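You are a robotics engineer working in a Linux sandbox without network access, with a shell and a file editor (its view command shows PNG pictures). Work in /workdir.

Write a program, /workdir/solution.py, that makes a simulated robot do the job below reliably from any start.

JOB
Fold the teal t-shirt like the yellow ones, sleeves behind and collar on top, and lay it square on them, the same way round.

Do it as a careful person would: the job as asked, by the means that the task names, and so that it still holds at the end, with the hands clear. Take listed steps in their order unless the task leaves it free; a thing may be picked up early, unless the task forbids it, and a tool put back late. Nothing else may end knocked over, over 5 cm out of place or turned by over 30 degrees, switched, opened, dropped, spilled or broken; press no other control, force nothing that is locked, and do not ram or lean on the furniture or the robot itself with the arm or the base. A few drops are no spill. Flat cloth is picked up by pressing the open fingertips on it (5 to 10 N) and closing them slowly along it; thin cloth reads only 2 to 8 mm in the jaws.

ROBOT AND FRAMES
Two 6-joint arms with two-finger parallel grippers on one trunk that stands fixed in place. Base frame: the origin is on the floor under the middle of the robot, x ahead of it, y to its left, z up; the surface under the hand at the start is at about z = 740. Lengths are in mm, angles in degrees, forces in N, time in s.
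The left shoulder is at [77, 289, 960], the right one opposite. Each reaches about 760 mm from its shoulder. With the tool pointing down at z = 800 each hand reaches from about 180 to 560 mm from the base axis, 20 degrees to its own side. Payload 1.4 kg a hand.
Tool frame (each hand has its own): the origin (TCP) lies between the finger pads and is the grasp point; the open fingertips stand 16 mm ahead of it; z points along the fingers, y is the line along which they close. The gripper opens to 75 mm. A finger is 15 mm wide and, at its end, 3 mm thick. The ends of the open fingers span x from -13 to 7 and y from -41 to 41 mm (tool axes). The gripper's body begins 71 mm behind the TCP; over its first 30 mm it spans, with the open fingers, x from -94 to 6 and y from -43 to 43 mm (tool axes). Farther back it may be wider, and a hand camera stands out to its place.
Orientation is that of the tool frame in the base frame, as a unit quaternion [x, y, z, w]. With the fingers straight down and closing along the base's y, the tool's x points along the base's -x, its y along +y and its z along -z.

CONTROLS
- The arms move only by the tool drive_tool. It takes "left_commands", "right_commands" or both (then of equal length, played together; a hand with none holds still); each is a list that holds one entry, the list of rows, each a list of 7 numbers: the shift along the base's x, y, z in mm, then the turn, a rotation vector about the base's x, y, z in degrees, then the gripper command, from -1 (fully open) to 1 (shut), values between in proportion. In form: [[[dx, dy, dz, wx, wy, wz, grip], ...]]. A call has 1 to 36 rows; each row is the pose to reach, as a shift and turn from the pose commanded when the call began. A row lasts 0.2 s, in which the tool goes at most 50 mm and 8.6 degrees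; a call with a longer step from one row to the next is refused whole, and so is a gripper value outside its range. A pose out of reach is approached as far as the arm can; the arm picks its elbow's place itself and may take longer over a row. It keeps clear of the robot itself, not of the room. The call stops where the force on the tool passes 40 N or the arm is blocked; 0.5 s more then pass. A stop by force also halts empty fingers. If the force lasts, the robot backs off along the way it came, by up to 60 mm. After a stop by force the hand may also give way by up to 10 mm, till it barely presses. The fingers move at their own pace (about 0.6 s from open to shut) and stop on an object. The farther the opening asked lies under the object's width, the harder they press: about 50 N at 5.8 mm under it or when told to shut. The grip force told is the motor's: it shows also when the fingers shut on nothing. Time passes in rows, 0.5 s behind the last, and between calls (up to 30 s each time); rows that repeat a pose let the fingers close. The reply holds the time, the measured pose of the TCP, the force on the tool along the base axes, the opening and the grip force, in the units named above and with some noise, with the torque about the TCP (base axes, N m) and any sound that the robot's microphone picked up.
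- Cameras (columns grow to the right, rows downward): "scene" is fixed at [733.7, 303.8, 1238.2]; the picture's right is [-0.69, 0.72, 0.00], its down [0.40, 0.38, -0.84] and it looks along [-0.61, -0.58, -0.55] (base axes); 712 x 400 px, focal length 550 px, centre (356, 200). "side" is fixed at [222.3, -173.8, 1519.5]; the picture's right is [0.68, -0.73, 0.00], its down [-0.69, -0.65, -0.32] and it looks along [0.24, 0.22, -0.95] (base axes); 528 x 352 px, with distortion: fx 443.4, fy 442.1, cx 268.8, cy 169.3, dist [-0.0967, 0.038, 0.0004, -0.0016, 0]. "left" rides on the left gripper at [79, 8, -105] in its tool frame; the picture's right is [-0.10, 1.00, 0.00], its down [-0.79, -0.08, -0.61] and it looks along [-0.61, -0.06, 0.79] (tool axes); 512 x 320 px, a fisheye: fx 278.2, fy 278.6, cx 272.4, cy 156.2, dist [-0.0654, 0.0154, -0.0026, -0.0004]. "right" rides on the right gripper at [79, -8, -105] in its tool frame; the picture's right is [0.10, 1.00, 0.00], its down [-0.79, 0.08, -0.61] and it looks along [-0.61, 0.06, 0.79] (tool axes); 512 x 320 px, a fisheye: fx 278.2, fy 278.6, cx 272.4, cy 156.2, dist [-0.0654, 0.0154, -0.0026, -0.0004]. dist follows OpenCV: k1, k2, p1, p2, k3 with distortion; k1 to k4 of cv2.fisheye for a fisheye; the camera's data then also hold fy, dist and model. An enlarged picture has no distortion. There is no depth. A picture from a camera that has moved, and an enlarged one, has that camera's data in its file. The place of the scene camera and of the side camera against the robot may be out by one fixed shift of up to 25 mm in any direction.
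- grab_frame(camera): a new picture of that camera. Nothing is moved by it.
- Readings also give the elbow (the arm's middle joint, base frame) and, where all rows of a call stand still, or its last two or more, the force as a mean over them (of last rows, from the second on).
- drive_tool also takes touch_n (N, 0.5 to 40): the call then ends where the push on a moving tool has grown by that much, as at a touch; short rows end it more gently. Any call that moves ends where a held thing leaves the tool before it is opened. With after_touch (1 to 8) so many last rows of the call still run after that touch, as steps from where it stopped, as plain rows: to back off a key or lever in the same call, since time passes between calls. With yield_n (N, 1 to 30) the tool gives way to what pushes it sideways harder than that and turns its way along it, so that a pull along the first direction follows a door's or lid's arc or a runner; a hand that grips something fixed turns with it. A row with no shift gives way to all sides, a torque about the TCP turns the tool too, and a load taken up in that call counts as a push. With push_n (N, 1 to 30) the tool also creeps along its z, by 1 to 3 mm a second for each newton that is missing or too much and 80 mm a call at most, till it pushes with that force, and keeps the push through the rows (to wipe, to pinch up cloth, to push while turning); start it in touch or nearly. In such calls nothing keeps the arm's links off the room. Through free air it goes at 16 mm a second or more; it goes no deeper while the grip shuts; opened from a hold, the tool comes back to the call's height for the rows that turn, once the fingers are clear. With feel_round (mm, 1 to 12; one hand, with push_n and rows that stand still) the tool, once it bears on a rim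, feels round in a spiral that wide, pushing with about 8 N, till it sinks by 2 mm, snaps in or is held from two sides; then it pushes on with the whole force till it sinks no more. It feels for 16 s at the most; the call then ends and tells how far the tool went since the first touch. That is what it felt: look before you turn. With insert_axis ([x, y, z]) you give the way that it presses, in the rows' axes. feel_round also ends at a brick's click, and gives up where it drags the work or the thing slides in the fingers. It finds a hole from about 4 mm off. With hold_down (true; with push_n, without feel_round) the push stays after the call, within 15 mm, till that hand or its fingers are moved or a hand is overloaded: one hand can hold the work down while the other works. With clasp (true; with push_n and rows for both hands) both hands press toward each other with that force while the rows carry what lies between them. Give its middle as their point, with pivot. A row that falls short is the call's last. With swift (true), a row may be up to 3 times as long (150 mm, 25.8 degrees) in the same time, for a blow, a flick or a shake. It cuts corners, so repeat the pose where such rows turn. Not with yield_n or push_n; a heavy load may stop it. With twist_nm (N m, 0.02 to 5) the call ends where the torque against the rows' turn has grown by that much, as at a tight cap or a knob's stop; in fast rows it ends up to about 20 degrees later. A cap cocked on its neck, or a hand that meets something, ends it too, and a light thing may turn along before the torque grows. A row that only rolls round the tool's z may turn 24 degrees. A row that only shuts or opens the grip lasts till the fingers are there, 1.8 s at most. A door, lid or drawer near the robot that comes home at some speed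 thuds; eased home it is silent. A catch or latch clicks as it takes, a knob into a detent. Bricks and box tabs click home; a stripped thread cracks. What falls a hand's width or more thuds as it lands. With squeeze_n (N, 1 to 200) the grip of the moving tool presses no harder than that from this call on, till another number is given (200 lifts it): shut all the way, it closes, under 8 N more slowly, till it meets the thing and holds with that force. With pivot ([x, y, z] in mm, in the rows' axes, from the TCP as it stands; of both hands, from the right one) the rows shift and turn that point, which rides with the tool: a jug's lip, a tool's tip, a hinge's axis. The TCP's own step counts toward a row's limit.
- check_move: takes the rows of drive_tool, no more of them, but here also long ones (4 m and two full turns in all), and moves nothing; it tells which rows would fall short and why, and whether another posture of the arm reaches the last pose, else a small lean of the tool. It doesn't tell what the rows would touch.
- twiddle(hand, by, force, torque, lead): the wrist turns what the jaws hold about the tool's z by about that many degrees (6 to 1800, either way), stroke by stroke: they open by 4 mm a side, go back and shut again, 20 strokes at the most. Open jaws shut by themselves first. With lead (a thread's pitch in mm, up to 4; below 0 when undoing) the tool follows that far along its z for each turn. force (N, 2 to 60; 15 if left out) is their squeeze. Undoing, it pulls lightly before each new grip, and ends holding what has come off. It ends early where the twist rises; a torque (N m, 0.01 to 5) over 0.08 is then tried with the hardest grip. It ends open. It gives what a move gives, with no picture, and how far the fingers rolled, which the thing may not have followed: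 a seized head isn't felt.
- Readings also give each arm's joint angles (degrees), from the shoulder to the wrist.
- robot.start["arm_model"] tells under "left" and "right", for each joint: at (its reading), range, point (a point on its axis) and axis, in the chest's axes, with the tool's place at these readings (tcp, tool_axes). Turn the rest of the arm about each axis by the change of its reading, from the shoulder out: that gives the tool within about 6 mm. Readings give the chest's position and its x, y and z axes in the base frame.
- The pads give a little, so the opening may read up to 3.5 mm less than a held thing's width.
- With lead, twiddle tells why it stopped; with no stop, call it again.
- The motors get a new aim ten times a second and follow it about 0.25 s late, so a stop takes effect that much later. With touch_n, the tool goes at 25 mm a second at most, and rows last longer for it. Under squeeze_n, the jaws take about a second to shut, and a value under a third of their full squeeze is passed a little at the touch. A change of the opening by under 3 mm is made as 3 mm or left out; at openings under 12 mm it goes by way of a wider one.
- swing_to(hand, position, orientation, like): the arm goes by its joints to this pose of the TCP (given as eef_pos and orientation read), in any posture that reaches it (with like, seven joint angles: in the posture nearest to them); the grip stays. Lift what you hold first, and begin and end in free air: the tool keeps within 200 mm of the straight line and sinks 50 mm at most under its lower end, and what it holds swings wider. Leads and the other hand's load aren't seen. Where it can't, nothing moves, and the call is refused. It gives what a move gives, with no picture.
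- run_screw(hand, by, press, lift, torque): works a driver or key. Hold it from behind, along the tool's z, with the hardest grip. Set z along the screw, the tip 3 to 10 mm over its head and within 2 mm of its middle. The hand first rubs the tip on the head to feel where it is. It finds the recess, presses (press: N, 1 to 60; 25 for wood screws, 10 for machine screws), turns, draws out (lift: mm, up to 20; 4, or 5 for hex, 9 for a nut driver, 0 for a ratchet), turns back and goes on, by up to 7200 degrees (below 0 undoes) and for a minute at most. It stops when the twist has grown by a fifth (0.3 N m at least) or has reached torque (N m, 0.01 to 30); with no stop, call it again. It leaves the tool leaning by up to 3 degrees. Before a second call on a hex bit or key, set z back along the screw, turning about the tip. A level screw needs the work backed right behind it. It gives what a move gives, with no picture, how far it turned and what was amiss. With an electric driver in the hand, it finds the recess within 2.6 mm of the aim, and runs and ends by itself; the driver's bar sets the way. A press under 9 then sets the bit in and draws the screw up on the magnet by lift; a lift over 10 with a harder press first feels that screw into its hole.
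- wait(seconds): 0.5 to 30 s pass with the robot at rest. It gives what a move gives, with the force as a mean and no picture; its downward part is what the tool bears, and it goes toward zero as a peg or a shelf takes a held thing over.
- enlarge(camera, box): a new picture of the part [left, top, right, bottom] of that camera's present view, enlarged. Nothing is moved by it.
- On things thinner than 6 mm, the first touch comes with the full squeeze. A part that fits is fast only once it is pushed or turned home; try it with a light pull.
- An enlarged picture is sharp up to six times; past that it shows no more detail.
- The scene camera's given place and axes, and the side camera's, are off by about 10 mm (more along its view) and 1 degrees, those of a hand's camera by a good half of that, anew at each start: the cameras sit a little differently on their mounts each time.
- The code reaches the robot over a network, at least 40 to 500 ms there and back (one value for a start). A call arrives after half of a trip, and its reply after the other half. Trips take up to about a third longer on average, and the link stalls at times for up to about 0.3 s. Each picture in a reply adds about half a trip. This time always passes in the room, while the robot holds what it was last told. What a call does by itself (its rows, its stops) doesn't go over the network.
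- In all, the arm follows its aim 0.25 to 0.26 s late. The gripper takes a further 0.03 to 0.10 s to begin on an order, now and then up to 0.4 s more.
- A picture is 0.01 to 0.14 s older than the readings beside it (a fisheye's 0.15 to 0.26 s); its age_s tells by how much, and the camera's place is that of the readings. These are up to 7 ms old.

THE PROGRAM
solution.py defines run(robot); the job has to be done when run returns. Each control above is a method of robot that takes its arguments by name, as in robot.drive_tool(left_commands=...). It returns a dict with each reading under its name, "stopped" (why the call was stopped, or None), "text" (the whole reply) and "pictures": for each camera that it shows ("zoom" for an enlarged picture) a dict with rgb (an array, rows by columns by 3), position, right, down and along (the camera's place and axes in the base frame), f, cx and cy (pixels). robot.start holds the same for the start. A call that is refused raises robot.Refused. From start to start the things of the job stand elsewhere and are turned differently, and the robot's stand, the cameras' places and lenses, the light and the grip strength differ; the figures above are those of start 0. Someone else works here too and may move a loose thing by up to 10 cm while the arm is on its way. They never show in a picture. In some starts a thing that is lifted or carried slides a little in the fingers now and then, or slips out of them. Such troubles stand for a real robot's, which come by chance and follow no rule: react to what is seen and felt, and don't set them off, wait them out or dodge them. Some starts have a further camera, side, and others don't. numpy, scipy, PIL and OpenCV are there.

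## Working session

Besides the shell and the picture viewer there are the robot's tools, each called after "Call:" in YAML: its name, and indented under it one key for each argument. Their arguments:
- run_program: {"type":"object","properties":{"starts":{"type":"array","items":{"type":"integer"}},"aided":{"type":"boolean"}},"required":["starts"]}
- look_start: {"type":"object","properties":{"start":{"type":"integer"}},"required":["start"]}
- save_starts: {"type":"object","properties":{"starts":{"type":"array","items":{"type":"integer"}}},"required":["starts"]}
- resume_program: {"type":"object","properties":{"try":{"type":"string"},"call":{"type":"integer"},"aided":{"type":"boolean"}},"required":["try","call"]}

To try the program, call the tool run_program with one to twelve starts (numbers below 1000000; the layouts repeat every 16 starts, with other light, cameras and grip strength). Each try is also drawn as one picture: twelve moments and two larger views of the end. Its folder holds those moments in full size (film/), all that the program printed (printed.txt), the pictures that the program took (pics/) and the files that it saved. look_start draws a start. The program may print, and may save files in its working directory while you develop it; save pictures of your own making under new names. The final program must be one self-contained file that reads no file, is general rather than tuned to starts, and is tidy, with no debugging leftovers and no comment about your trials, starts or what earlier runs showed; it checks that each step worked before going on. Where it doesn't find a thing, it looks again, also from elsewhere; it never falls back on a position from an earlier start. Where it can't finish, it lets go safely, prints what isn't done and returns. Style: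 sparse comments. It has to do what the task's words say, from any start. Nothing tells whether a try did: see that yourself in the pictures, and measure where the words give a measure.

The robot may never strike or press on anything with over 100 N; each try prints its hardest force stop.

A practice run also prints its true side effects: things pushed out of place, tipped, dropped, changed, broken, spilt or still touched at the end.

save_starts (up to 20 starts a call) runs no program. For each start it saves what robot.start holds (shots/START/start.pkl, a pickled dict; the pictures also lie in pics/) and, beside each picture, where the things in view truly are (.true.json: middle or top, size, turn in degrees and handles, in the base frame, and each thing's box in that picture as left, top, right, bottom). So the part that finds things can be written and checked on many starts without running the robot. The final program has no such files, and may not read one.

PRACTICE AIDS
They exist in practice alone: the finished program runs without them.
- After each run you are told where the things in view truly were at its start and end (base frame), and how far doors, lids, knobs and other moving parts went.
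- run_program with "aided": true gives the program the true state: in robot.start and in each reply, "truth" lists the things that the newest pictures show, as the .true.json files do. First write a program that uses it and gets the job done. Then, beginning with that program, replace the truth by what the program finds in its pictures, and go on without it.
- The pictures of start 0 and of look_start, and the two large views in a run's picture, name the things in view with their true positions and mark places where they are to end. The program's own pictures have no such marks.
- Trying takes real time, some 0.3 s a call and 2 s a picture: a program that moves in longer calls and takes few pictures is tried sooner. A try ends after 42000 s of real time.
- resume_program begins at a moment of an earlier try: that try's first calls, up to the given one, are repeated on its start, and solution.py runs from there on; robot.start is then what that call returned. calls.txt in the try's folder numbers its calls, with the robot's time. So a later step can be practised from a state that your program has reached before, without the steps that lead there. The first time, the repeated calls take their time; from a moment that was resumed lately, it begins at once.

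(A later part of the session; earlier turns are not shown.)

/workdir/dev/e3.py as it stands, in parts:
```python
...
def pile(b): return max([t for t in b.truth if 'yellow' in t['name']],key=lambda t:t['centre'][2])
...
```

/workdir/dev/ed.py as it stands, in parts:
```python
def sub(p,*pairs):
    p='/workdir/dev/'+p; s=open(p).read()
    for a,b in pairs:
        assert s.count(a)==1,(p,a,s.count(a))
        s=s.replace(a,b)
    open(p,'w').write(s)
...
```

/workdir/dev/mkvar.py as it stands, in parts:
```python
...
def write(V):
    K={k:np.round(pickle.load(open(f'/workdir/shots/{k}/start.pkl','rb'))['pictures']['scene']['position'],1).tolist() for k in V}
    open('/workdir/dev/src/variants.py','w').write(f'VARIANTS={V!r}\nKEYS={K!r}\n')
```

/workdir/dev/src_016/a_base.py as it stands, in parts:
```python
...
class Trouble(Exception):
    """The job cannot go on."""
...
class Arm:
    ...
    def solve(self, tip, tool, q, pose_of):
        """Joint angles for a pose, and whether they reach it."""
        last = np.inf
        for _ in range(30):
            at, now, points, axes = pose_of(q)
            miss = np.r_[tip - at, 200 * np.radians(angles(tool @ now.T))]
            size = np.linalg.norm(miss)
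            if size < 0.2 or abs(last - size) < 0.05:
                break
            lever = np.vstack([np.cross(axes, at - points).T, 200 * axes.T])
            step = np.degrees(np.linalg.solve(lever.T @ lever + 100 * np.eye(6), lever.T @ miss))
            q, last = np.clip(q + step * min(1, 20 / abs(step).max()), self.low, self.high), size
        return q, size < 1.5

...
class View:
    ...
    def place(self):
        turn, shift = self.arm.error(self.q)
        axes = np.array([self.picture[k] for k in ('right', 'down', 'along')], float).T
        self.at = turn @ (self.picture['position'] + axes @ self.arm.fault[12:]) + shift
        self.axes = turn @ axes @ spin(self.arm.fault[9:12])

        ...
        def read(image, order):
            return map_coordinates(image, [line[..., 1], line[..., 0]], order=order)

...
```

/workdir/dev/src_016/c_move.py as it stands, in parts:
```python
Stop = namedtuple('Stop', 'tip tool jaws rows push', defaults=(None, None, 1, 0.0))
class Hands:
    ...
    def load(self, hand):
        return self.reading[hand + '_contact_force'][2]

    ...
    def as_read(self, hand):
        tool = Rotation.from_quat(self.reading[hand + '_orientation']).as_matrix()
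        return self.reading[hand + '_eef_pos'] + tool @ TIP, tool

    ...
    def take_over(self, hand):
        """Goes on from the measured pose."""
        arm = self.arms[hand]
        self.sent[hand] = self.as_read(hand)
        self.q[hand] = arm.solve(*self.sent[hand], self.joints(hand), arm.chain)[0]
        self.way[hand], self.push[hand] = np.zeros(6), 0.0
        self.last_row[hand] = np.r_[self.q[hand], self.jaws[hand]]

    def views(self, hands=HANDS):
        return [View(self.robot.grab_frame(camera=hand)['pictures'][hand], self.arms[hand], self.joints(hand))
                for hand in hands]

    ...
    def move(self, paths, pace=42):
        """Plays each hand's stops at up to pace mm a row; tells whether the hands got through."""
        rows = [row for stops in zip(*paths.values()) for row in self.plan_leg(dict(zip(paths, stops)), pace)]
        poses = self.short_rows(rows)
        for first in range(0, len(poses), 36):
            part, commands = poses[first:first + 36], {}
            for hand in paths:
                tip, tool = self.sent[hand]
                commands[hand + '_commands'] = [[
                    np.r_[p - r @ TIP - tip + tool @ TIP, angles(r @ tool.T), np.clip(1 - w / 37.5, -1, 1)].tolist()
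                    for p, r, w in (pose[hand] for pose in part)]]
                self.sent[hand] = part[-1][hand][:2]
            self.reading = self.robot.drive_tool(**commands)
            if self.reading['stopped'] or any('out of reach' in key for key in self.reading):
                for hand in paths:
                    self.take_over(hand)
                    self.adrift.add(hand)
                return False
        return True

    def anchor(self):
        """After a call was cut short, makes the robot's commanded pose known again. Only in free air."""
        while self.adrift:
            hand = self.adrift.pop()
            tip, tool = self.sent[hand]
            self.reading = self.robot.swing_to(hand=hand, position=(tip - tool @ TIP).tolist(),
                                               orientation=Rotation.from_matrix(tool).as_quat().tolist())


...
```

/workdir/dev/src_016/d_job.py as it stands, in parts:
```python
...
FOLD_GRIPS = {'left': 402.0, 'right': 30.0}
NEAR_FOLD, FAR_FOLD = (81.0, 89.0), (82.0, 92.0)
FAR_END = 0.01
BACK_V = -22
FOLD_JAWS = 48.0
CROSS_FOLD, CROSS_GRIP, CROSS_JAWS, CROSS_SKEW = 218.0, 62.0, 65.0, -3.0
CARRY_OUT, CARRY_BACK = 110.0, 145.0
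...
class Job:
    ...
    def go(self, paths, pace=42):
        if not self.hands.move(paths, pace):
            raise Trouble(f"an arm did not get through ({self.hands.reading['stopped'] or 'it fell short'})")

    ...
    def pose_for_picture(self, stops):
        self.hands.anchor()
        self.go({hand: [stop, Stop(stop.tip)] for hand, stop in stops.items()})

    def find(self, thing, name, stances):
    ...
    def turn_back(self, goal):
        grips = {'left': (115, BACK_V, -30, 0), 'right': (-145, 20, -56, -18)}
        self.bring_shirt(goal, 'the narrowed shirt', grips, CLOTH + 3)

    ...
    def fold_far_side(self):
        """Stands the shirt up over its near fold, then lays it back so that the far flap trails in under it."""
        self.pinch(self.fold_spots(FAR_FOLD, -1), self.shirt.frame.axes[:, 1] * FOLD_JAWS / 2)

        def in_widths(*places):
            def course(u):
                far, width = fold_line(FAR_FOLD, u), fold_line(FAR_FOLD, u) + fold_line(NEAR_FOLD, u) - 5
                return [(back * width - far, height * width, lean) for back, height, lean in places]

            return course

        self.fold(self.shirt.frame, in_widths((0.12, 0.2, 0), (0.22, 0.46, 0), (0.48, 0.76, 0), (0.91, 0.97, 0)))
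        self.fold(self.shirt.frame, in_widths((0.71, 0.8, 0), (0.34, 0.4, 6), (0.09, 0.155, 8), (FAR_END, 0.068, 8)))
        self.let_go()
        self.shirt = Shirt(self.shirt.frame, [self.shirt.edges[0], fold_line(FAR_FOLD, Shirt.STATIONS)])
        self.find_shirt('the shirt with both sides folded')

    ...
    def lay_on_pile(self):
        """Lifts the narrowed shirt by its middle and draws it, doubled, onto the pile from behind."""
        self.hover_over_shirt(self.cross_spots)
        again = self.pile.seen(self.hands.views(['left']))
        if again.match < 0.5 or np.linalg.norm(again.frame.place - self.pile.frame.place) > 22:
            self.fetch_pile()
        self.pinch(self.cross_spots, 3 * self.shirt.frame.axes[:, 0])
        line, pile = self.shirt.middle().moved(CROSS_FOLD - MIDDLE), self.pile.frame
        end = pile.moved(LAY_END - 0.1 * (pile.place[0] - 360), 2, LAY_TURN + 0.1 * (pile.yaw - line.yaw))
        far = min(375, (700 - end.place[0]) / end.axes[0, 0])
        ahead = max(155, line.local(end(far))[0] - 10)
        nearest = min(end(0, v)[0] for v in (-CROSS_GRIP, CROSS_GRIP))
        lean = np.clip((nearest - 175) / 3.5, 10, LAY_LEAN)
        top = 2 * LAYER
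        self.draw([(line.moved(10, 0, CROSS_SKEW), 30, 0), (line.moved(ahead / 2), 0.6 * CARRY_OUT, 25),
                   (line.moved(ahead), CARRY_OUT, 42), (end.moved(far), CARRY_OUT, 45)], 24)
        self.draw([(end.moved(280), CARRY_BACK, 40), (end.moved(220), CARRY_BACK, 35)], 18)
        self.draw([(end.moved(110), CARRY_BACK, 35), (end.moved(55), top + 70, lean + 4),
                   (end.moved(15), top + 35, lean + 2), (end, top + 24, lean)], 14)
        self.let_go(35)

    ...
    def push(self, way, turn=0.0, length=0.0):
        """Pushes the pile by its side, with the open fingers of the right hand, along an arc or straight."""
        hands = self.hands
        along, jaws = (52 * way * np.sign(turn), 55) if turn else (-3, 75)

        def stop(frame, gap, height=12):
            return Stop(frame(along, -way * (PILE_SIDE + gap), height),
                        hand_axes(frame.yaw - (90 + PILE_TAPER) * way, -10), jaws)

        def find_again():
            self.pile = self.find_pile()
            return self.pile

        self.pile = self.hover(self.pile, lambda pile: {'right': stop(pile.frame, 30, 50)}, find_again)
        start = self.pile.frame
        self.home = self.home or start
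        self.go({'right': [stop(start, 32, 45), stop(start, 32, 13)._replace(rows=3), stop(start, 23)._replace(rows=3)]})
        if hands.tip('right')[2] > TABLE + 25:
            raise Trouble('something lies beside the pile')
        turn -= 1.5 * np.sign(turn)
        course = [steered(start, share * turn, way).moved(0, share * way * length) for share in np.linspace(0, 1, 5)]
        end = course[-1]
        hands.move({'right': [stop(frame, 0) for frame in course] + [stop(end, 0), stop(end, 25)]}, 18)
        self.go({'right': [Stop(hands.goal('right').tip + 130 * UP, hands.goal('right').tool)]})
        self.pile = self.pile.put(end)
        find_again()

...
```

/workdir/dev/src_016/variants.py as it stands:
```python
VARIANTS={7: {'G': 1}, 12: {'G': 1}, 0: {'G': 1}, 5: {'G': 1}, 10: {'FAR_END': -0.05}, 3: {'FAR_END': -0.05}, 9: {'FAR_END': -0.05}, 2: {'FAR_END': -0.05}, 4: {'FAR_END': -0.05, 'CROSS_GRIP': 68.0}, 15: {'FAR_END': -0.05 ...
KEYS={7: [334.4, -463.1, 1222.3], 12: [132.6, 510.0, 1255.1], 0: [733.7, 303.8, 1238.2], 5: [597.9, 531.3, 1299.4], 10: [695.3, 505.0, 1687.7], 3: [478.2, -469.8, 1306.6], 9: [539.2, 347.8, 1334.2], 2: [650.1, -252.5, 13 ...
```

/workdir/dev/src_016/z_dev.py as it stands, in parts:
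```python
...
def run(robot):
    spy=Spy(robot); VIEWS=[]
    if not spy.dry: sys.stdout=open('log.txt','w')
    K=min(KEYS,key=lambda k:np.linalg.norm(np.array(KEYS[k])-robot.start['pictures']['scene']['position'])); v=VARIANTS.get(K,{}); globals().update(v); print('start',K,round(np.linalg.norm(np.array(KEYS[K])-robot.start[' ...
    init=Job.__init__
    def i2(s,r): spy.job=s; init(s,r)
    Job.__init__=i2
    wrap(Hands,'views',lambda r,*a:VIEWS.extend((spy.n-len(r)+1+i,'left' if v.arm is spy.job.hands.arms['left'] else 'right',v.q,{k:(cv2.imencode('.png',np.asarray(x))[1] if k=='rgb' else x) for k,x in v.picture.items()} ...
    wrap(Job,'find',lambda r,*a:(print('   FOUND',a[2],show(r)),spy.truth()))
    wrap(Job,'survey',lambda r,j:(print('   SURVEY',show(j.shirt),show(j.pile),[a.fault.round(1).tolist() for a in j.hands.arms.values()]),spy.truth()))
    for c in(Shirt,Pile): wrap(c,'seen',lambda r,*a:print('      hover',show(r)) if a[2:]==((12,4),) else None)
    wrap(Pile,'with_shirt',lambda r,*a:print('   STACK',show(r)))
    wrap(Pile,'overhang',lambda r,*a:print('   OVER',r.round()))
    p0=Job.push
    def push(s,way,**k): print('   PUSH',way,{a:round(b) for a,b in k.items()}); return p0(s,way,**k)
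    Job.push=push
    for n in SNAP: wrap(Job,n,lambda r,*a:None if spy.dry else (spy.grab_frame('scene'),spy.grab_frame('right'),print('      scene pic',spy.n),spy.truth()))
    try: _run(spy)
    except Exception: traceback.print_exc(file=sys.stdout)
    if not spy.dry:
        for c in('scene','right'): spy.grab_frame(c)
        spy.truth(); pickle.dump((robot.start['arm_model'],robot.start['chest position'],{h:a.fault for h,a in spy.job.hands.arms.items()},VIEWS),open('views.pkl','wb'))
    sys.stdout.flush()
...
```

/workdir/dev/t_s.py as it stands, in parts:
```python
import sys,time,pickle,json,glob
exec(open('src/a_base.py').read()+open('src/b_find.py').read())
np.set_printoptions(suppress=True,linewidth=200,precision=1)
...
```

View /workdir/runs/017_start10/film.png

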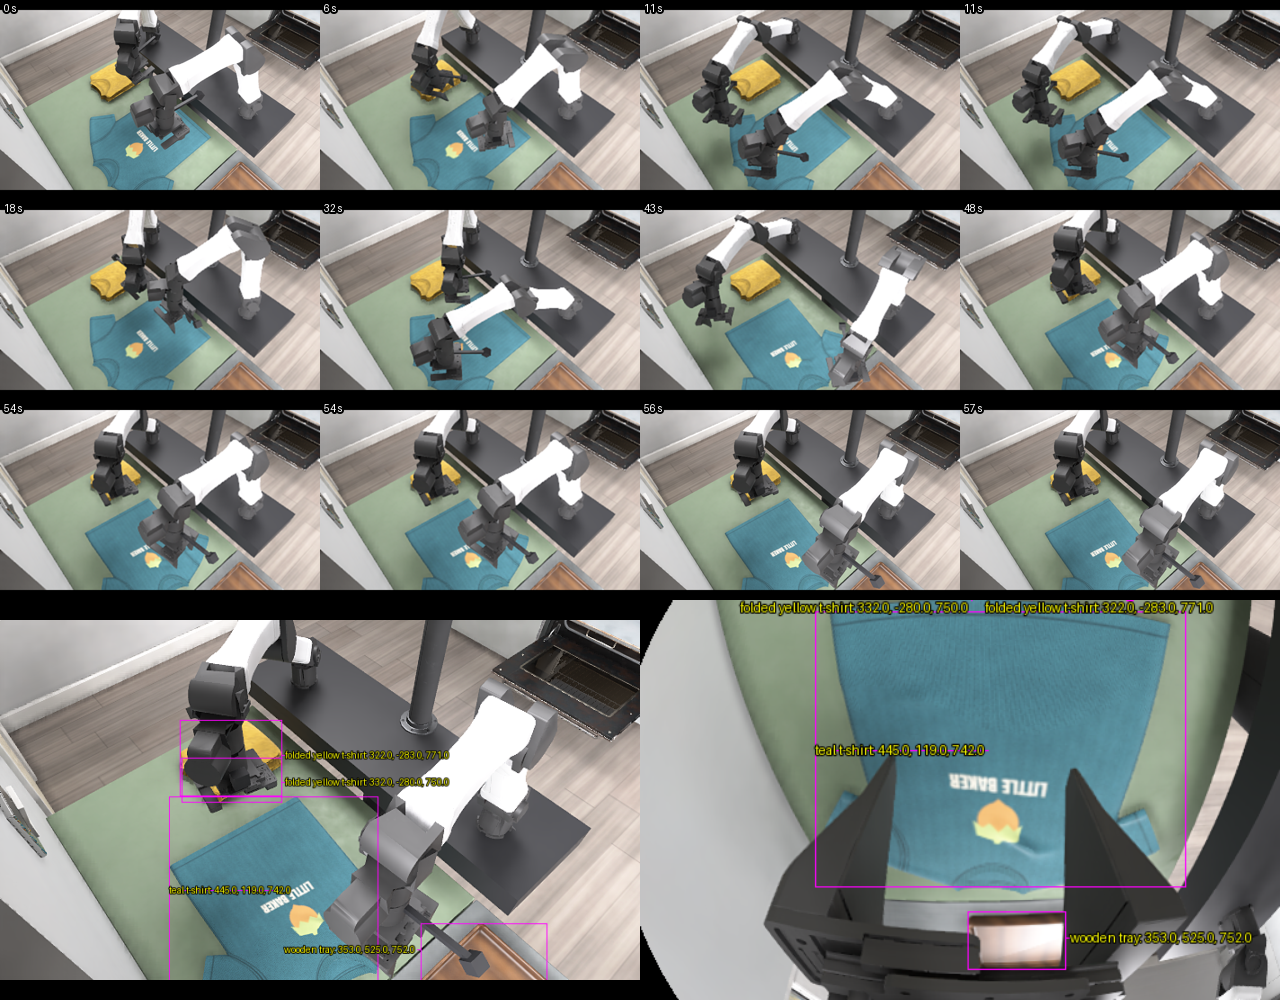

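```bash
cd /workdir/dev; cat > t_w.py <<'E'
import pickle,glob,numpy as np,re
for f in sorted(glob.glob('/workdir/runs/01[2456]_*/views.pkl')):
    model,chest,faults,V=pickle.load(open(f,'rb'))[:4]
    L=open(f.replace('views.pkl','log.txt')).read()
    o=f.split('/')[3]
    for h in('left','right'):
        q=np.array([v[2] for v in V if v[1]==h]); i=q[:,3].argmax()
        E=[np.linalg.norm(eval(e)) for l in L.split('\n') if 'let_go' not in l and 'push<push' not in l for e in re.findall(h[0]+r' \[[^]]*\] e=(\[[^]]*\])',l)]
        o+=f' | {h[0]} fault {faults[h][3]:5.1f} max {q[i,3]:.1f} el {q[i,2]:.0f} emax {max(E):.0f}'
    print(o,'REACH' if 'out of reach' in L else '')
E
python3 t_w.py
```

```text
012_start0 | l fault  -7.6 max 83.5 el 63 emax 16 | r fault  -2.5 max 84.4 el 43 emax 10 
012_start1 | l fault   0.0 max 81.1 el 69 emax 11 | r fault   0.6 max 85.4 el 38 emax 11 
012_start10 | l fault   0.7 max 83.3 el 59 emax 9 | r fault   8.9 max 77.1 el 72 emax 35 
012_start11 | l fault  -3.2 max 82.5 el 63 emax 10 | r fault   0.4 max 83.0 el 53 emax 13 
012_start13 | l fault  -0.3 max 82.2 el 55 emax 11 | r fault  -2.2 max 84.4 el 56 emax 13 
012_start2 | l fault  -3.8 max 84.9 el 68 emax 13 | r fault   0.6 max 81.3 el 69 emax 15 
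012_start3 | l fault  -0.6 max 83.1 el 76 emax 10 | r fault   1.0 max 83.1 el 41 emax 13 
012_start4 | l fault   2.9 max 82.5 el 54 emax 8 | r fault   1.1 max 83.2 el 50 emax 12 
012_start5 | l fault  -1.0 max 80.8 el 71 emax 11 | r fault  -1.3 max 85.4 el 61 emax 13 
012_start7 | l fault  -0.0 max 82.3 el 64 emax 12 | r fault  -2.4 max 84.2 el 67 emax 11 REACH
012_start8 | l fault   1.7 max 81.5 el 46 emax 9 | r fault  -1.2 max 82.4 el 76 emax 13 
012_start9 | l fault  -1.6 max 82.9 el 50 emax 11 | r fault   0.8 max 81.1 el 44 emax 13 
014_start12 | l fault  -0.0 max 82.0 el 48 emax 11 | r fault  -2.4 max 83.2 el 78 emax 11 
014_start14 | l fault  -4.3 max 83.7 el 72 emax 16 | r fault  -2.4 max 84.2 el 47 emax 15 
014_start15 | l fault   1.1 max 82.8 el 57 emax 11 | r fault  -1.8 max 82.7 el 52 emax 10 
014_start18 | l fault  -4.5 max 84.4 el 68 emax 14 | r fault   0.5 max 84.2 el 44 emax 11 
014_start2 | l fault  -3.7 max 85.4 el 66 emax 12 | r fault   0.6 max 83.0 el 43 emax 12 
014_start21 | l fault  -1.7 max 83.2 el 48 emax 15 | r fault  -1.5 max 85.3 el 60 emax 11 
014_start24 | l fault  -0.5 max 83.4 el 45 emax 10 | r fault  -1.7 max 83.5 el 75 emax 11 
014_start34 | l fault  -5.3 max 85.1 el 67 emax 13 | r fault   0.3 max 85.6 el 42 emax 13 
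014_start40 | l fault  -0.7 max 83.3 el 44 emax 12 | r fault  -1.6 max 84.3 el 71 emax 12 
014_start5 | l fault  -1.2 max 80.5 el 72 emax 12 | r fault  -1.5 max 83.9 el 64 emax 14 
014_start6 | l fault   1.3 max 81.3 el 54 emax 10 | r fault   0.9 max 83.8 el 43 emax 12 
014_start8 | l fault   1.5 max 79.2 el 72 emax 12 | r fault  -1.0 max 84.5 el 70 emax 12 
015_start0 | l fault  -7.0 max 83.8 el 70 emax 14 | r fault  -2.4 max 84.5 el 47 emax 10 
015_start10 | l fault   0.7 max 82.2 el 62 emax 11 | r fault   8.9 max 77.2 el 72 emax 41 
015_start12 | l fault  -0.5 max 80.3 el 51 emax 13 | r fault  -2.5 max 83.6 el 76 emax 11 
015_start13 | l fault  -0.3 max 80.5 el 59 emax 10 | r fault  -2.3 max 85.3 el 50 emax 12 
015_start15 | l fault   0.5 max 82.2 el 59 emax 9 | r fault  -1.8 max 82.4 el 52 emax 13 
015_start18 | l fault  -4.6 max 84.2 el 68 emax 12 | r fault   0.5 max 84.7 el 43 emax 11 
015_start3 | l fault  -0.6 max 79.8 el 60 emax 8 | r fault   1.0 max 81.8 el 39 emax 15 
015_start34 | l fault  -5.5 max 84.8 el 68 emax 13 | r fault   0.4 max 85.0 el 39 emax 12 
015_start4 | l fault   2.9 max 81.7 el 56 emax 10 | r fault   1.0 max 82.0 el 65 emax 15 
015_start5 | l fault  -0.6 max 79.9 el 73 emax 11 | r fault  -1.5 max 84.9 el 54 emax 10 
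015_start7 | l fault   0.0 max 81.7 el 65 emax 11 | r fault  -2.4 max 83.4 el 45 emax 12 
015_start9 | l fault  -1.6 max 84.8 el 47 emax 10 | r fault   0.7 max 84.1 el 38 emax 13 
016_start0 | l fault  -7.9 max 83.9 el 71 emax 12 | r fault  -2.5 max 85.0 el 46 emax 13 
016_start10 | l fault   0.8 max 83.0 el 76 emax 12 | r fault   9.0 max 77.1 el 72 emax 69 REACH
016_start12 | l fault  -0.6 max 79.5 el 53 emax 12 | r fault  -2.5 max 83.8 el 76 emax 12 
016_start13 | l fault   0.0 max 81.0 el 58 emax 9 | r fault  -2.3 max 84.4 el 56 emax 13 
016_start15 | l fault   1.3 max 81.6 el 77 emax 9 | r fault  -1.9 max 84.2 el 51 emax 12 
016_start2 | l fault  -3.9 max 84.9 el 67 emax 12 | r fault   0.6 max 80.7 el 70 emax 11 
016_start3 | l fault  -0.2 max 80.2 el 60 emax 9 | r fault   1.0 max 81.0 el 66 emax 14 
016_start4 | l fault   2.9 max 80.1 el 61 emax 10 | r fault   1.1 max 81.8 el 65 emax 14 
016_start5 | l fault   0.1 max 79.8 el 72 emax 12 | r fault  -1.4 max 83.4 el 65 emax 18 
016_start6 | l fault   1.3 max 80.5 el 56 emax 8 | r fault   1.0 max 83.2 el 39 emax 13 
016_start7 | l fault   0.2 max 81.5 el 65 emax 13 | r fault  -2.4 max 84.6 el 43 emax 11 
016_start9 | l fault  -1.6 max 83.6 el 50 emax 10 | r fault   0.9 max 85.6 el 35 emax 12 
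```

```bash
cd /workdir/dev; OMP_NUM_THREADS=1 python3 t_s2.py 016 7 12 0 5 3 9 2 4 15 6 13 | cut -c1-260; cat dry2.py
```

```text
7 {1} pile [ 339. -106.] -12.0 est [-1, 0] 0 centre [-5, 2] neck [105, -13] 788 corners [[94, 60], [92, -20], [37, 60], [38, -43]] top 821 upper=[ 5. -2. -3.] match=0.95
12 {1} pile [ 412. -112.] -1.0 est [0, -3] 1 centre [-6, 3] neck [101, -16] 790 corners [[98, 55], [93, -27], [32, 60], [37, -48]] top 818 upper=[ 1. -1. -2.] match=0.97
0 {1} pile [ 383. -137.] 4.0 est [-1, -1] 2 centre [-2, 3] neck [110, 17] 791 corners [[102, 3], [87, -12], [41, 70], [42, -47]] top 816 upper=[10.  3.  1.] match=0.93
5 {1} pile [457. -82.] 20.0 est [4, -5] 1 centre [-9, 7] neck [109, 3] 783 corners [[81, 57], [82, -12], [35, 62], [42, -45]] top 818 upper=[0. 6. 1.] match=0.84
3 {-0.05} pile [ 366. -110.] -4.0 est [0, -4] 2 centre [1, -1] neck [112, 7] 783 corners [[100, 52], [96, -23], [51, 60], [47, -46]] top 813 upper=[10.  4.  1.] match=1.00
9 {-0.05} pile [ 379. -145.] -2.0 est [-1, -1] 0 centre [-9, 6] neck [103, 5] 787 corners [[87, 49], [99, -51], [29, 68], [31, -33]] top 814 upper=[7. 1. 1.] match=0.96
2 {-0.05} pile [ 404. -105.] 4.0 est [-1, -2] 1 centre [-5, -1] neck [105, -1] 784 corners [[102, 51], [81, -15], [41, 63], [39, -57]] top 815 upper=[ 7.  0. -0.] match=0.91
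4 {-0.05,68.0} pile [ 368. -109.] -7.0 est [3, 0] 1 centre [-6, 6] neck [108, 7] 783 corners [[87, 64], [82, -12], [54, 55], [35, -25]] top 812 upper=[6. 0. 1.] match=0.82
15 {-0.05,68.0} pile [ 367. -105.] -2.0 est [-3, -5] 1 centre [-4, -5] neck [101, 1] 789 corners [[113, 39], [102, -47], [43, 45], [32, -51]] top 814 upper=[ 2. -1.  1.] match=0.99
6 {-0.05,68.0} pile [ 388. -113.] -6.0 est [0, 1] 1 centre [-6, 1] neck [107, -1] 793 corners [[98, 1], [90, -28], [32, 67], [38, -51]] top 818 upper=[ 5. -2. -1.] match=0.98
13 {-0.05,68.0} pile [ 370. -120.] 5.0 est [0, -2] 1 centre [-6, 3] neck [109, 12] 785 corners [[95, 36], [84, -46], [45, 62], [34, -43]] top 810 upper=[4. 4. 1.] match=0.99
"""Kinematic dry run with perfect perception: reach, arm-arm gap, plate gap."""
import sys, importlib.util, numpy as np
from dry import Fake
for i in sys.argv[1:]:
    sp=importlib.util.spec_from_file_location('sol','/workdir/solution.py'); m=importlib.util.module_from_spec(sp); sp.loader.exec_module(m)
    f=Fake(int(i)); d0=f.drive_tool
    def drive(**kw):
        r=d0(**kw)
        for h in m.HANDS: r[h+'_joint angles']=np.insert(f.q[h],2,0).tolist()
        return r
    f.drive_tool=drive
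    T=[t for t in f.start['truth'] if 'teal' in t['name']][0]; P=[t for t in f.start['truth'] if 'yellow' in t['name'] and t['centre'][2]>760][0]
    def ok(s,*a):
        r=s.put(s.middle()); r.match=1; return r
    m.Pile.with_shirt=ok; m.Pile.overhang=lambda s,v:np.zeros(4); m.Shirt.seen=ok; m.Pile.seen=ok; m.Hands.views=lambda s,h=0:[]
    m.calibrate=lambda a,v,s:s
    m.best_match=lambda t,v:m.Shirt(m.Frame(T['own_corners'][1][0],T['centre'][1],0),match=1) if isinstance(t,m.Shirt) else m.Pile(m.Frame(*P['centre'][:2],P['yaw']+90),match=1)
    print('=== start',i); m.run(f); print('total',f.st['t'])
```

View /tmp/m.png

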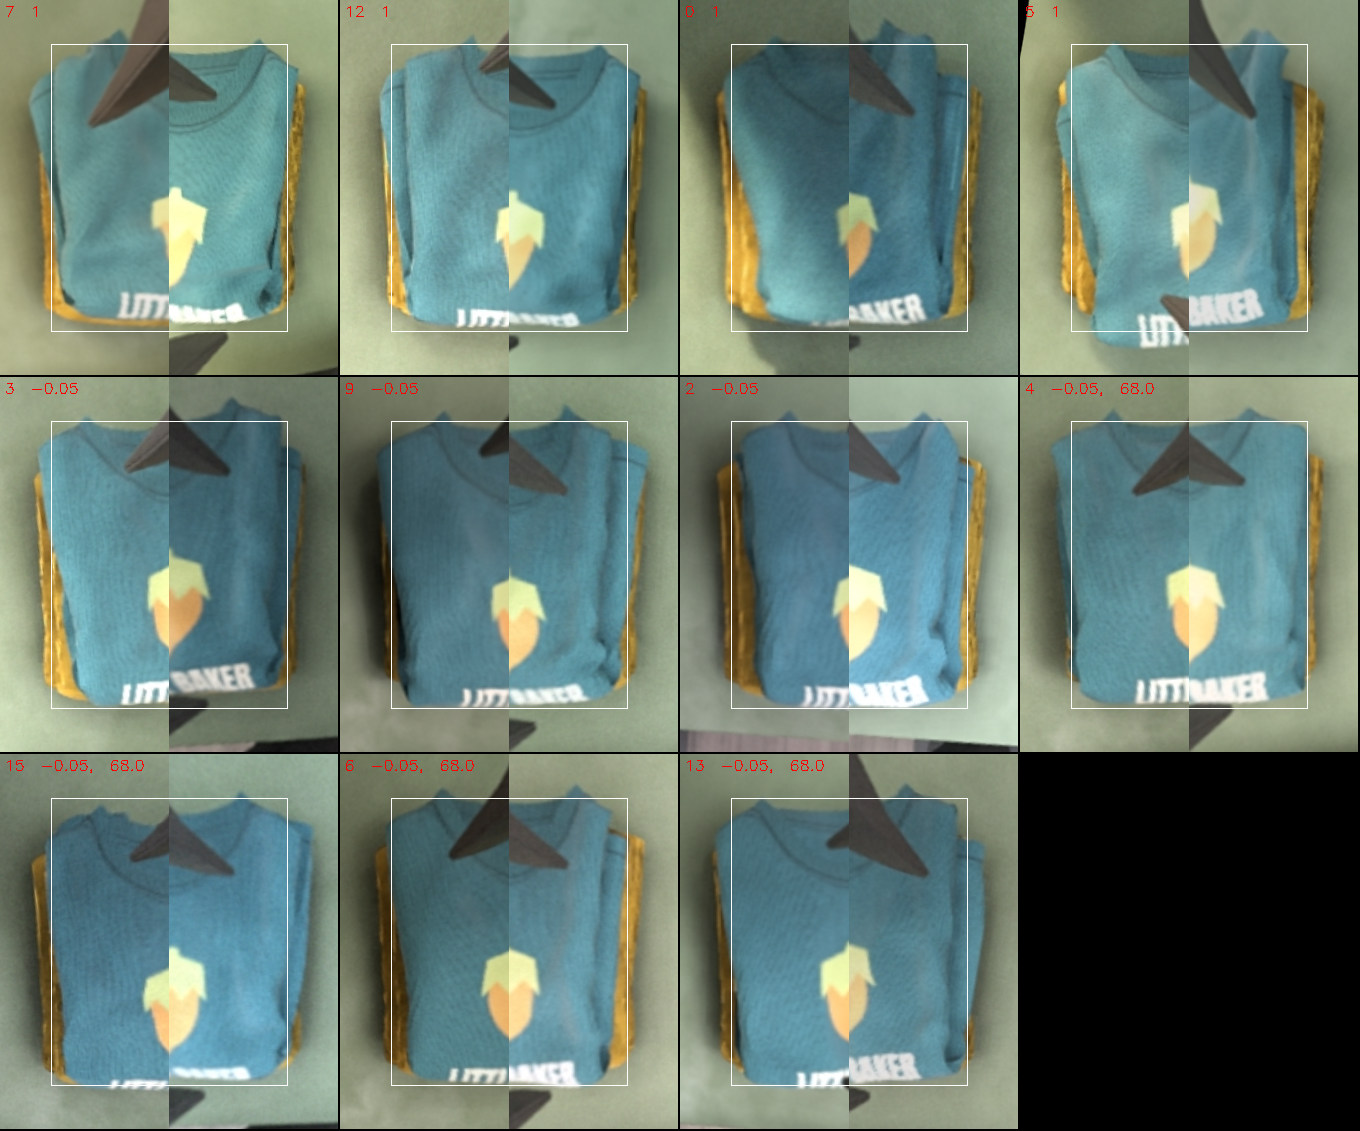

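```bash
cd /workdir/dev; cat t_sc.py; OMP_NUM_THREADS=1 python3 t_sc.py 016 4 15 6 13 3 2 2>&1 | tail -3
```

```text
"""Crops of the scene pictures around the teal shirt: t_sc.py tag which(index among scene pics) starts"""
import sys,glob,json,re,numpy as np,cv2
from ana import sheet
tag=sys.argv[1]; ims=[]
for s in sys.argv[3:]:
    fs=sorted(glob.glob(f'/workdir/runs/{tag}_start{s}/pics/*_scene.png')); L=open(f'/workdir/runs/{tag}_start{s}/log.txt').read().split('\n')
    T=[json.loads((t:=L[i+1])[t.index('{'):t.rindex('}')+1]) for i,l in enumerate(L) if 'scene pic' in l]; t=[l for l in L if 'TRUTH' in l][-1]; T=[None]+T+[json.loads(t[t.index('{'):t.rindex('}')+1])]
    for w in map(int,sys.argv[2].split(',')):
        c=json.load(open(fs[w][:-3]+'json')); d=np.array(T[w]['centre'])-c['position']; z=d@c['along']; x,y=c['cx']+c['f']*(d@c['right'])/z,c['cy']+c['f']*(d@c['down'])/z
        k=z/c['f']*(0.75 if T[w]['top_z']>840 else 1.05); M=np.array([[k,0,195-k*x],[0,k,150-k*y]]); im=cv2.warpAffine(cv2.imread(fs[w]),M,(390,300),flags=cv2.INTER_CUBIC)
        cv2.putText(im,f'{s} #{w}',(4,16),0,0.6,(0,0,255),2); ims.append(im)
sheet(ims,4)
```

View /tmp/m.png

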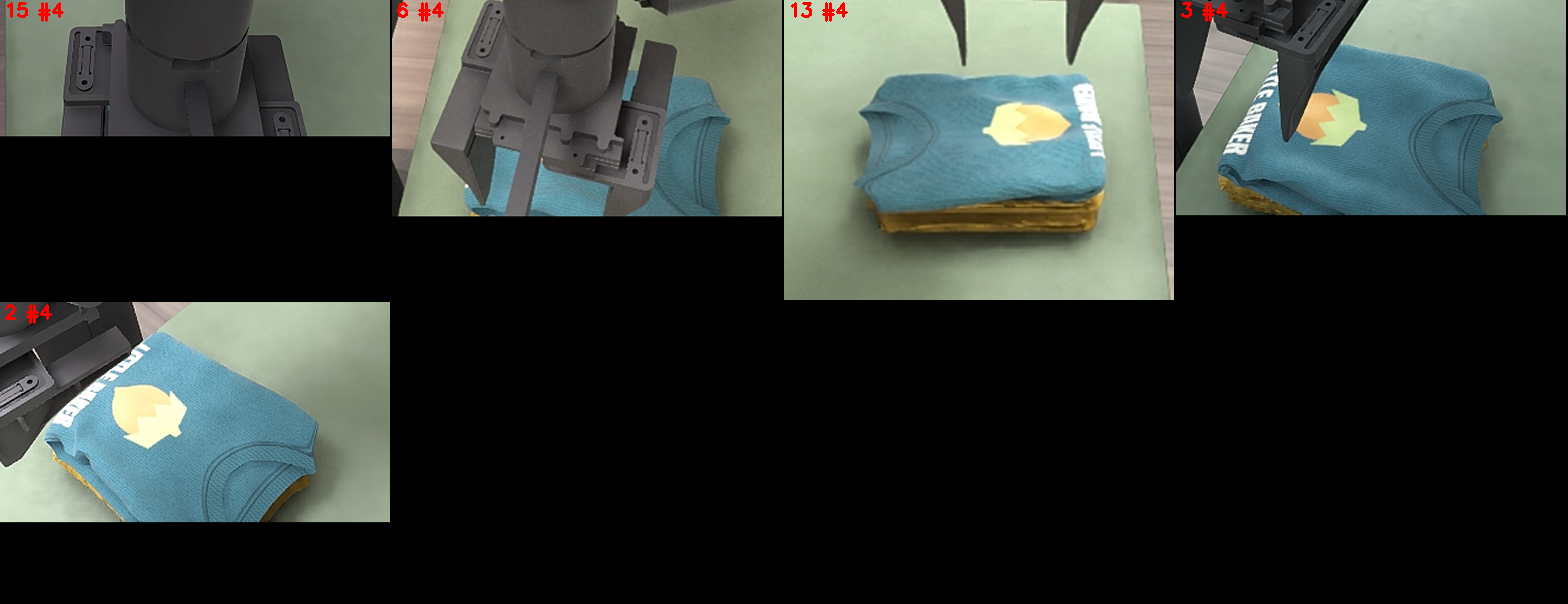

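```bash
cd /workdir; grep -l "out of reach" runs/*/log.txt runs/*/printed.txt 2>/dev/null; grep -B2 -A5 "out of reach" runs/012_start7/log.txt | grep -v TRUTH | cut -c1-260; cat dev/dry.py
```

```text
runs/012_start7/log.txt
runs/016_start10/log.txt
runs/011_start1/printed.txt
      hover pile [ 297. -251.] -2.7 lower=[ 8.  5. -3.] upper=None match=1.00
[60] push<push rows=6 t=120.5 real=1754 | r [238, -372, 752] e=[-6, 1, 0] F=[0, -1, 3] w=54.0  
[61] push<push rows=9 t=122.6 real=1761 | r [237, -307, 751] e=[8, 15, -1] F=[2, -4, -2] w=54.0  right hand out of reach, approached as far as the arm can
[62] push<push rows=4 t=124.3 real=1767 | r [249, -310, 886] e=[12, -3, 4] F=[0, 2, -2] w=54.0  
[63] swing right
[64] find<find_pile rows=16 t=129.5 real=1780 | r [291, -226, 974] e=[1, 0, -1] F=[-5, -2, -3] w=75.0  
   FOUND the yellow pile pile [ 309. -223.] -12.8 lower=[ 8.  5. -3.] upper=None match=1.00
import sys, pickle, json, glob, numpy as np, importlib.util
from scipy.spatial.transform import Rotation as Rot
sys.path.insert(0,'/workdir/dev')
import lib1
def seg(a,b,r):
    n=max(2,int(np.linalg.norm(b-a)/15)); return np.c_[np.linspace(a,b,n),np.full(n,r)]
def body(arm,q):
    p,R,P,A=arm.fk(q); T=lambda *v:p+R@np.array(v,float)
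    return {'upper':seg(P[1],P[2],45),'fore':seg(P[2],P[3],38),'wrist':np.vstack([seg(P[3],P[4],38),seg(P[4],P[5],35),seg(P[5],T(-44,0,-90),33),seg(P[4],P[4]-25*A[4],38)]),
     'grip':np.vstack([seg(T(x,-30,-86),T(x,30,-86),17) for x in(-80,-44,-8)]+[seg(T(-3,0,-70),T(-3,0,0),12)]),'cam':seg(T(-20,0,-125),T(88,0,-115),16)}
import os; GAP=int(os.environ.get('GAP',15))
class Fake:
    class Refused(Exception): pass
    def __init__(s,i):
        s.start=pickle.load(open(f'/workdir/shots/{i}/start.pkl','rb')); th={}
        for f in sorted(glob.glob(f'/workdir/shots/{i}/pics/*.true.json')):
            for t in json.load(open(f))['things']: th[(t['name'],tuple(t['centre']))]=t
        s.start['truth']=list(th.values()); s.st=dict(s.start)
        s.arm={h:lib1.Arm(s.start['arm_model'][h],np.array([0,0,960.])) for h in lib1.HS}
        for a in s.arm.values(): a.rng=a.rng+[-3,3]; a.rng[2,0]=5
        s.q={h:s.arm[h].at.copy() for h in lib1.HS}
        s.c={h:(np.array(s.st[h+'_eef_pos']),Rot.from_quat(s.st[h+'_orientation'])) for h in lib1.HS}
    def drive_tool(s,left_commands=None,right_commands=None,**kw):
        cm={h:np.array(c[0]) for h,c in(('left',left_commands),('right',right_commands)) if c}
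        n=len(next(iter(cm.values()))); assert n<=36; worst=(1e9,); err=0; low=1e9; plate=1e9
        for c in cm.values():
            d=np.diff(np.vstack([np.zeros(7),c]),axis=0); assert np.linalg.norm(d[:,:3],axis=1).max()<=(150 if kw.get('swift') else 50)
        for i in range(n):
            for h,c in cm.items():
                s.q[h],e=s.arm[h].ik(s.c[h][0]+c[i,:3],Rot.from_rotvec(c[i,3:6],degrees=True)*s.c[h][1],s.q[h]); err=max(err,e)
            B={h:body(s.arm[h],s.q[h]) for h in lib1.HS}
            for a,u in B['left'].items():
                for b,v in B['right'].items():
                    d=(np.linalg.norm(u[:,None,:3]-v[None,:,:3],axis=2)-u[:,None,3]-v[None,:,3]).min(); worst=min(worst,(round(d),a,b,i))
            for h in B:
                u=np.vstack([B[h]['cam'],B[h]['wrist']]); low=min(low,(u[:,2]-u[:,3]).min()-740)
                plate=min(plate,(np.maximum(u[:,0]-165,u[:,2]-850)-u[:,3]).min())
        for h,c in cm.items():
            p=s.c[h][0]+c[-1,:3]; R=Rot.from_rotvec(c[-1,3:6],degrees=True)*s.c[h][1]
            s.st[h+'_eef_pos']=p.tolist(); s.st[h+'_orientation']=R.as_quat().tolist(); s.st[h+'_gripper_width']=max(4,37.5*(1-c[-1,6]))
            s.c[h]=(p-[0,0,10*('push_n' in kw)],R)
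        s.st['t']=round(s.st['t']+0.2*n+0.8,1)
        if err>3 or worst[0]<GAP or plate<8 or low<10: print(f'DRY t={s.st["t"]} rows={n} ikerr={err:.0f} gap={worst} low={low:.0f} plate={plate:.0f} qL={s.q["left"].round()} qR={s.q["right"].round()}')
        return {k:v for k,v in s.st.items()}
    def grab_frame(s,camera): s.st['t']+=0.4; return dict(s.st)
    def wait(s,seconds): s.st['t']+=seconds; return dict(s.st)
if __name__=='__main__':
    sp=importlib.util.spec_from_file_location('sol','/workdir/solution.py'); m=importlib.util.module_from_spec(sp); sp.loader.exec_module(m)
    m.Bot.log=lambda s,tag:print('     ',tag,end=' ^\n') if 0 else None
    for i in sys.argv[1:]: print('== start',i); f=Fake(int(i)); m.run(f); print('   total',round(f.st['t']))
```

```bash
cd /workdir/dev; cat > e_tmp.py <<'E'
from ed import *
sub('src/a_base.py',
("""        last = np.inf
        for _ in range(30):""","""        low, high = self.low - np.minimum(self.fault[:6], 0), self.high - np.maximum(self.fault[:6], 0)
        last = np.inf
        for _ in range(30):"""),
("abs(step).max()), self.low, self.high), size","abs(step).max()), low, high), size"),
('"""Joint angles for a pose, and whether they reach it."""','"""Joint angles for a pose, in range both as read and truly, and whether they reach it."""'))
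sub('src/c_move.py',
("""            if self.reading['stopped'] or any('out of reach' in key for key in self.reading):
                for hand in paths:
                    self.take_over(hand)
                    self.adrift.add(hand)
                return False
        return True
""","""            short = [hand for hand in paths if any(f'{hand} hand out of reach' in key for key in self.reading)]
            miss = max([np.linalg.norm(self.as_read(hand)[0] - self.sent[hand][0]) for hand in short], default=0)
            if self.reading['stopped'] or miss > 35:
                for hand in paths:
                    self.take_over(hand)
                self.adrift.update(paths)
                return False
            self.sent.update({hand: self.as_read(hand) for hand in short})
            self.adrift.update(short)
        return True
"""),
('"""After a call was cut short, makes','"""After a call stopped or fell short, makes'))
sub('src/d_job.py',
("NEAR_FOLD, FAR_FOLD = (81.0, 89.0), (82.0, 92.0)\nFAR_END = 0.01\nBACK_V = -22\n","NEAR_FOLD, FAR_FOLD = (81.0, 93.0), (82.0, 96.0)\n"),
("218.0, 62.0, 65.0, -3.0","218.0, 68.0, 65.0, -2.0"),
("(115, BACK_V, -30, 0)","(115, -22, -30, 0)"),
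("(FAR_END, 0.068, 8)","(-0.05, 0.068, 8)"),
("LAY_END - 0.1 * (pile.place[0] - 360)","LAY_END - 0.07 * (pile.place[0] - 360)"),
("""        self.go({hand: [stop, Stop(stop.tip)] for hand, stop in stops.items()})
""","""        self.hands.move({hand: [stop, Stop(stop.tip)] for hand, stop in stops.items()})
        if self.hands.reading['stopped']:
            raise Trouble(f"an arm was stopped ({self.hands.reading['stopped']})")
        self.hands.anchor()
"""))
E
python3 e_tmp.py; rm e_tmp.py; grep -h "out of reach" ../runs/011_start1/printed.txt | cut -c1-400 | head -3; awk 'length>120{print FILENAME": "FNR": "length}' src/[a-d]_*.py
```

```text
## near ['left hand out of reach, approached as far as the arm can', 'right hand out of reach, approached as far as the arm can', "left joints allow a turn about the tool's z of", "right joints allow a turn about the tool's z of"] None 1.6 [314.0, 37.2, 953.5] [353.8, -89.4, 953.4]
## far ['right hand out of reach, approached as far as the arm can', "right joints allow a turn about the tool's z of"] None 6.8 [315.0, 183.6, 950.1] [481.6, -279.7, 954.4]
src/d_job.py: 353: 121
```

```bash
cd /workdir/dev; cat > e_tmp.py <<'E'
from ed import *
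sub('src/d_job.py',
("""        self.go({'right': [stop(start, 32, 45), stop(start, 32, 13)._replace(rows=3), stop(start, 23)._replace(rows=3)]})
""","""        self.go({'right': [stop(start, 32, 45), stop(start, 32, 13, rows=3), stop(start, 23, rows=3)]})
"""),
("def stop(frame, gap, height=12):","def stop(frame, gap, height=12, rows=1):"),
("* way, -10), jaws)\n","* way, -10), jaws, rows)\n"))
sub('src/z_dev.py',
("    K=min(KEYS,key=lambda k:np.linalg.norm(np.array(KEYS[k])-robot.start['pictures']['scene']['position'])); v=VARIANTS.get(K,{}); globals().update(v); print('start',K,round(np.linalg.norm(np.array(KEYS[K])-robot.start['pictures']['scene']['position']),1),v)",
"    K=[k for k in KEYS if np.linalg.norm(np.array(KEYS[k])-robot.start['pictures']['scene']['position'])<0.5]; v=VARIANTS[K[0]] if K else {}; globals().update(v); print('start',K,v)"))
E
python3 e_tmp.py; rm e_tmp.py; python3 -c "import mkvar; mkvar.write({})"; ./build.sh
sed -i 's/    m.calibrate=lambda a,v,s:s/    def cal(a,v,s):\n        for x in a: x.fault[[3,5]]=float(os.environ.get("F3",0)),float(os.environ.get("F5",0))\n        return s\n    m.calibrate=cal/; s/^import sys, importlib.util/import os, sys, importlib.util/' dry2.py
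(GAP=23 OMP_NUM_THREADS=1 python3 dry2.py 0 1 2 3 4 5 6 7 > /tmp/d1.txt 2>&1 &  GAP=23 OMP_NUM_THREADS=1 python3 dry2.py 8 9 10 11 12 13 14 15 > /tmp/d2.txt 2>&1; wait); grep -E "===|DRY|Not done|Error|total" /tmp/d1.txt /tmp/d2.txt | cut -c1-200
```

```text
/tmp/d1.txt:=== start 0
/tmp/d1.txt:total 167.2
/tmp/d1.txt:=== start 1
/tmp/d1.txt:total 164.8
/tmp/d1.txt:=== start 2
/tmp/d1.txt:total 150.0
/tmp/d1.txt:=== start 3
/tmp/d1.txt:total 207.8
/tmp/d1.txt:=== start 4
/tmp/d1.txt:total 207.6
/tmp/d1.txt:=== start 5
/tmp/d1.txt:total 179.2
/tmp/d1.txt:=== start 6
/tmp/d1.txt:total 164.8
/tmp/d1.txt:=== start 7
/tmp/d1.txt:total 177.4
/tmp/d2.txt:=== start 8
/tmp/d2.txt:total 164.8
/tmp/d2.txt:=== start 9
/tmp/d2.txt:total 167.4
/tmp/d2.txt:=== start 10
/tmp/d2.txt:total 178.4
/tmp/d2.txt:=== start 11
/tmp/d2.txt:total 167.4
/tmp/d2.txt:=== start 12
/tmp/d2.txt:total 165.0
/tmp/d2.txt:=== start 13
/tmp/d2.txt:total 177.6
/tmp/d2.txt:=== start 14
/tmp/d2.txt:total 165.2
/tmp/d2.txt:=== start 15
/tmp/d2.txt:total 192.6
```

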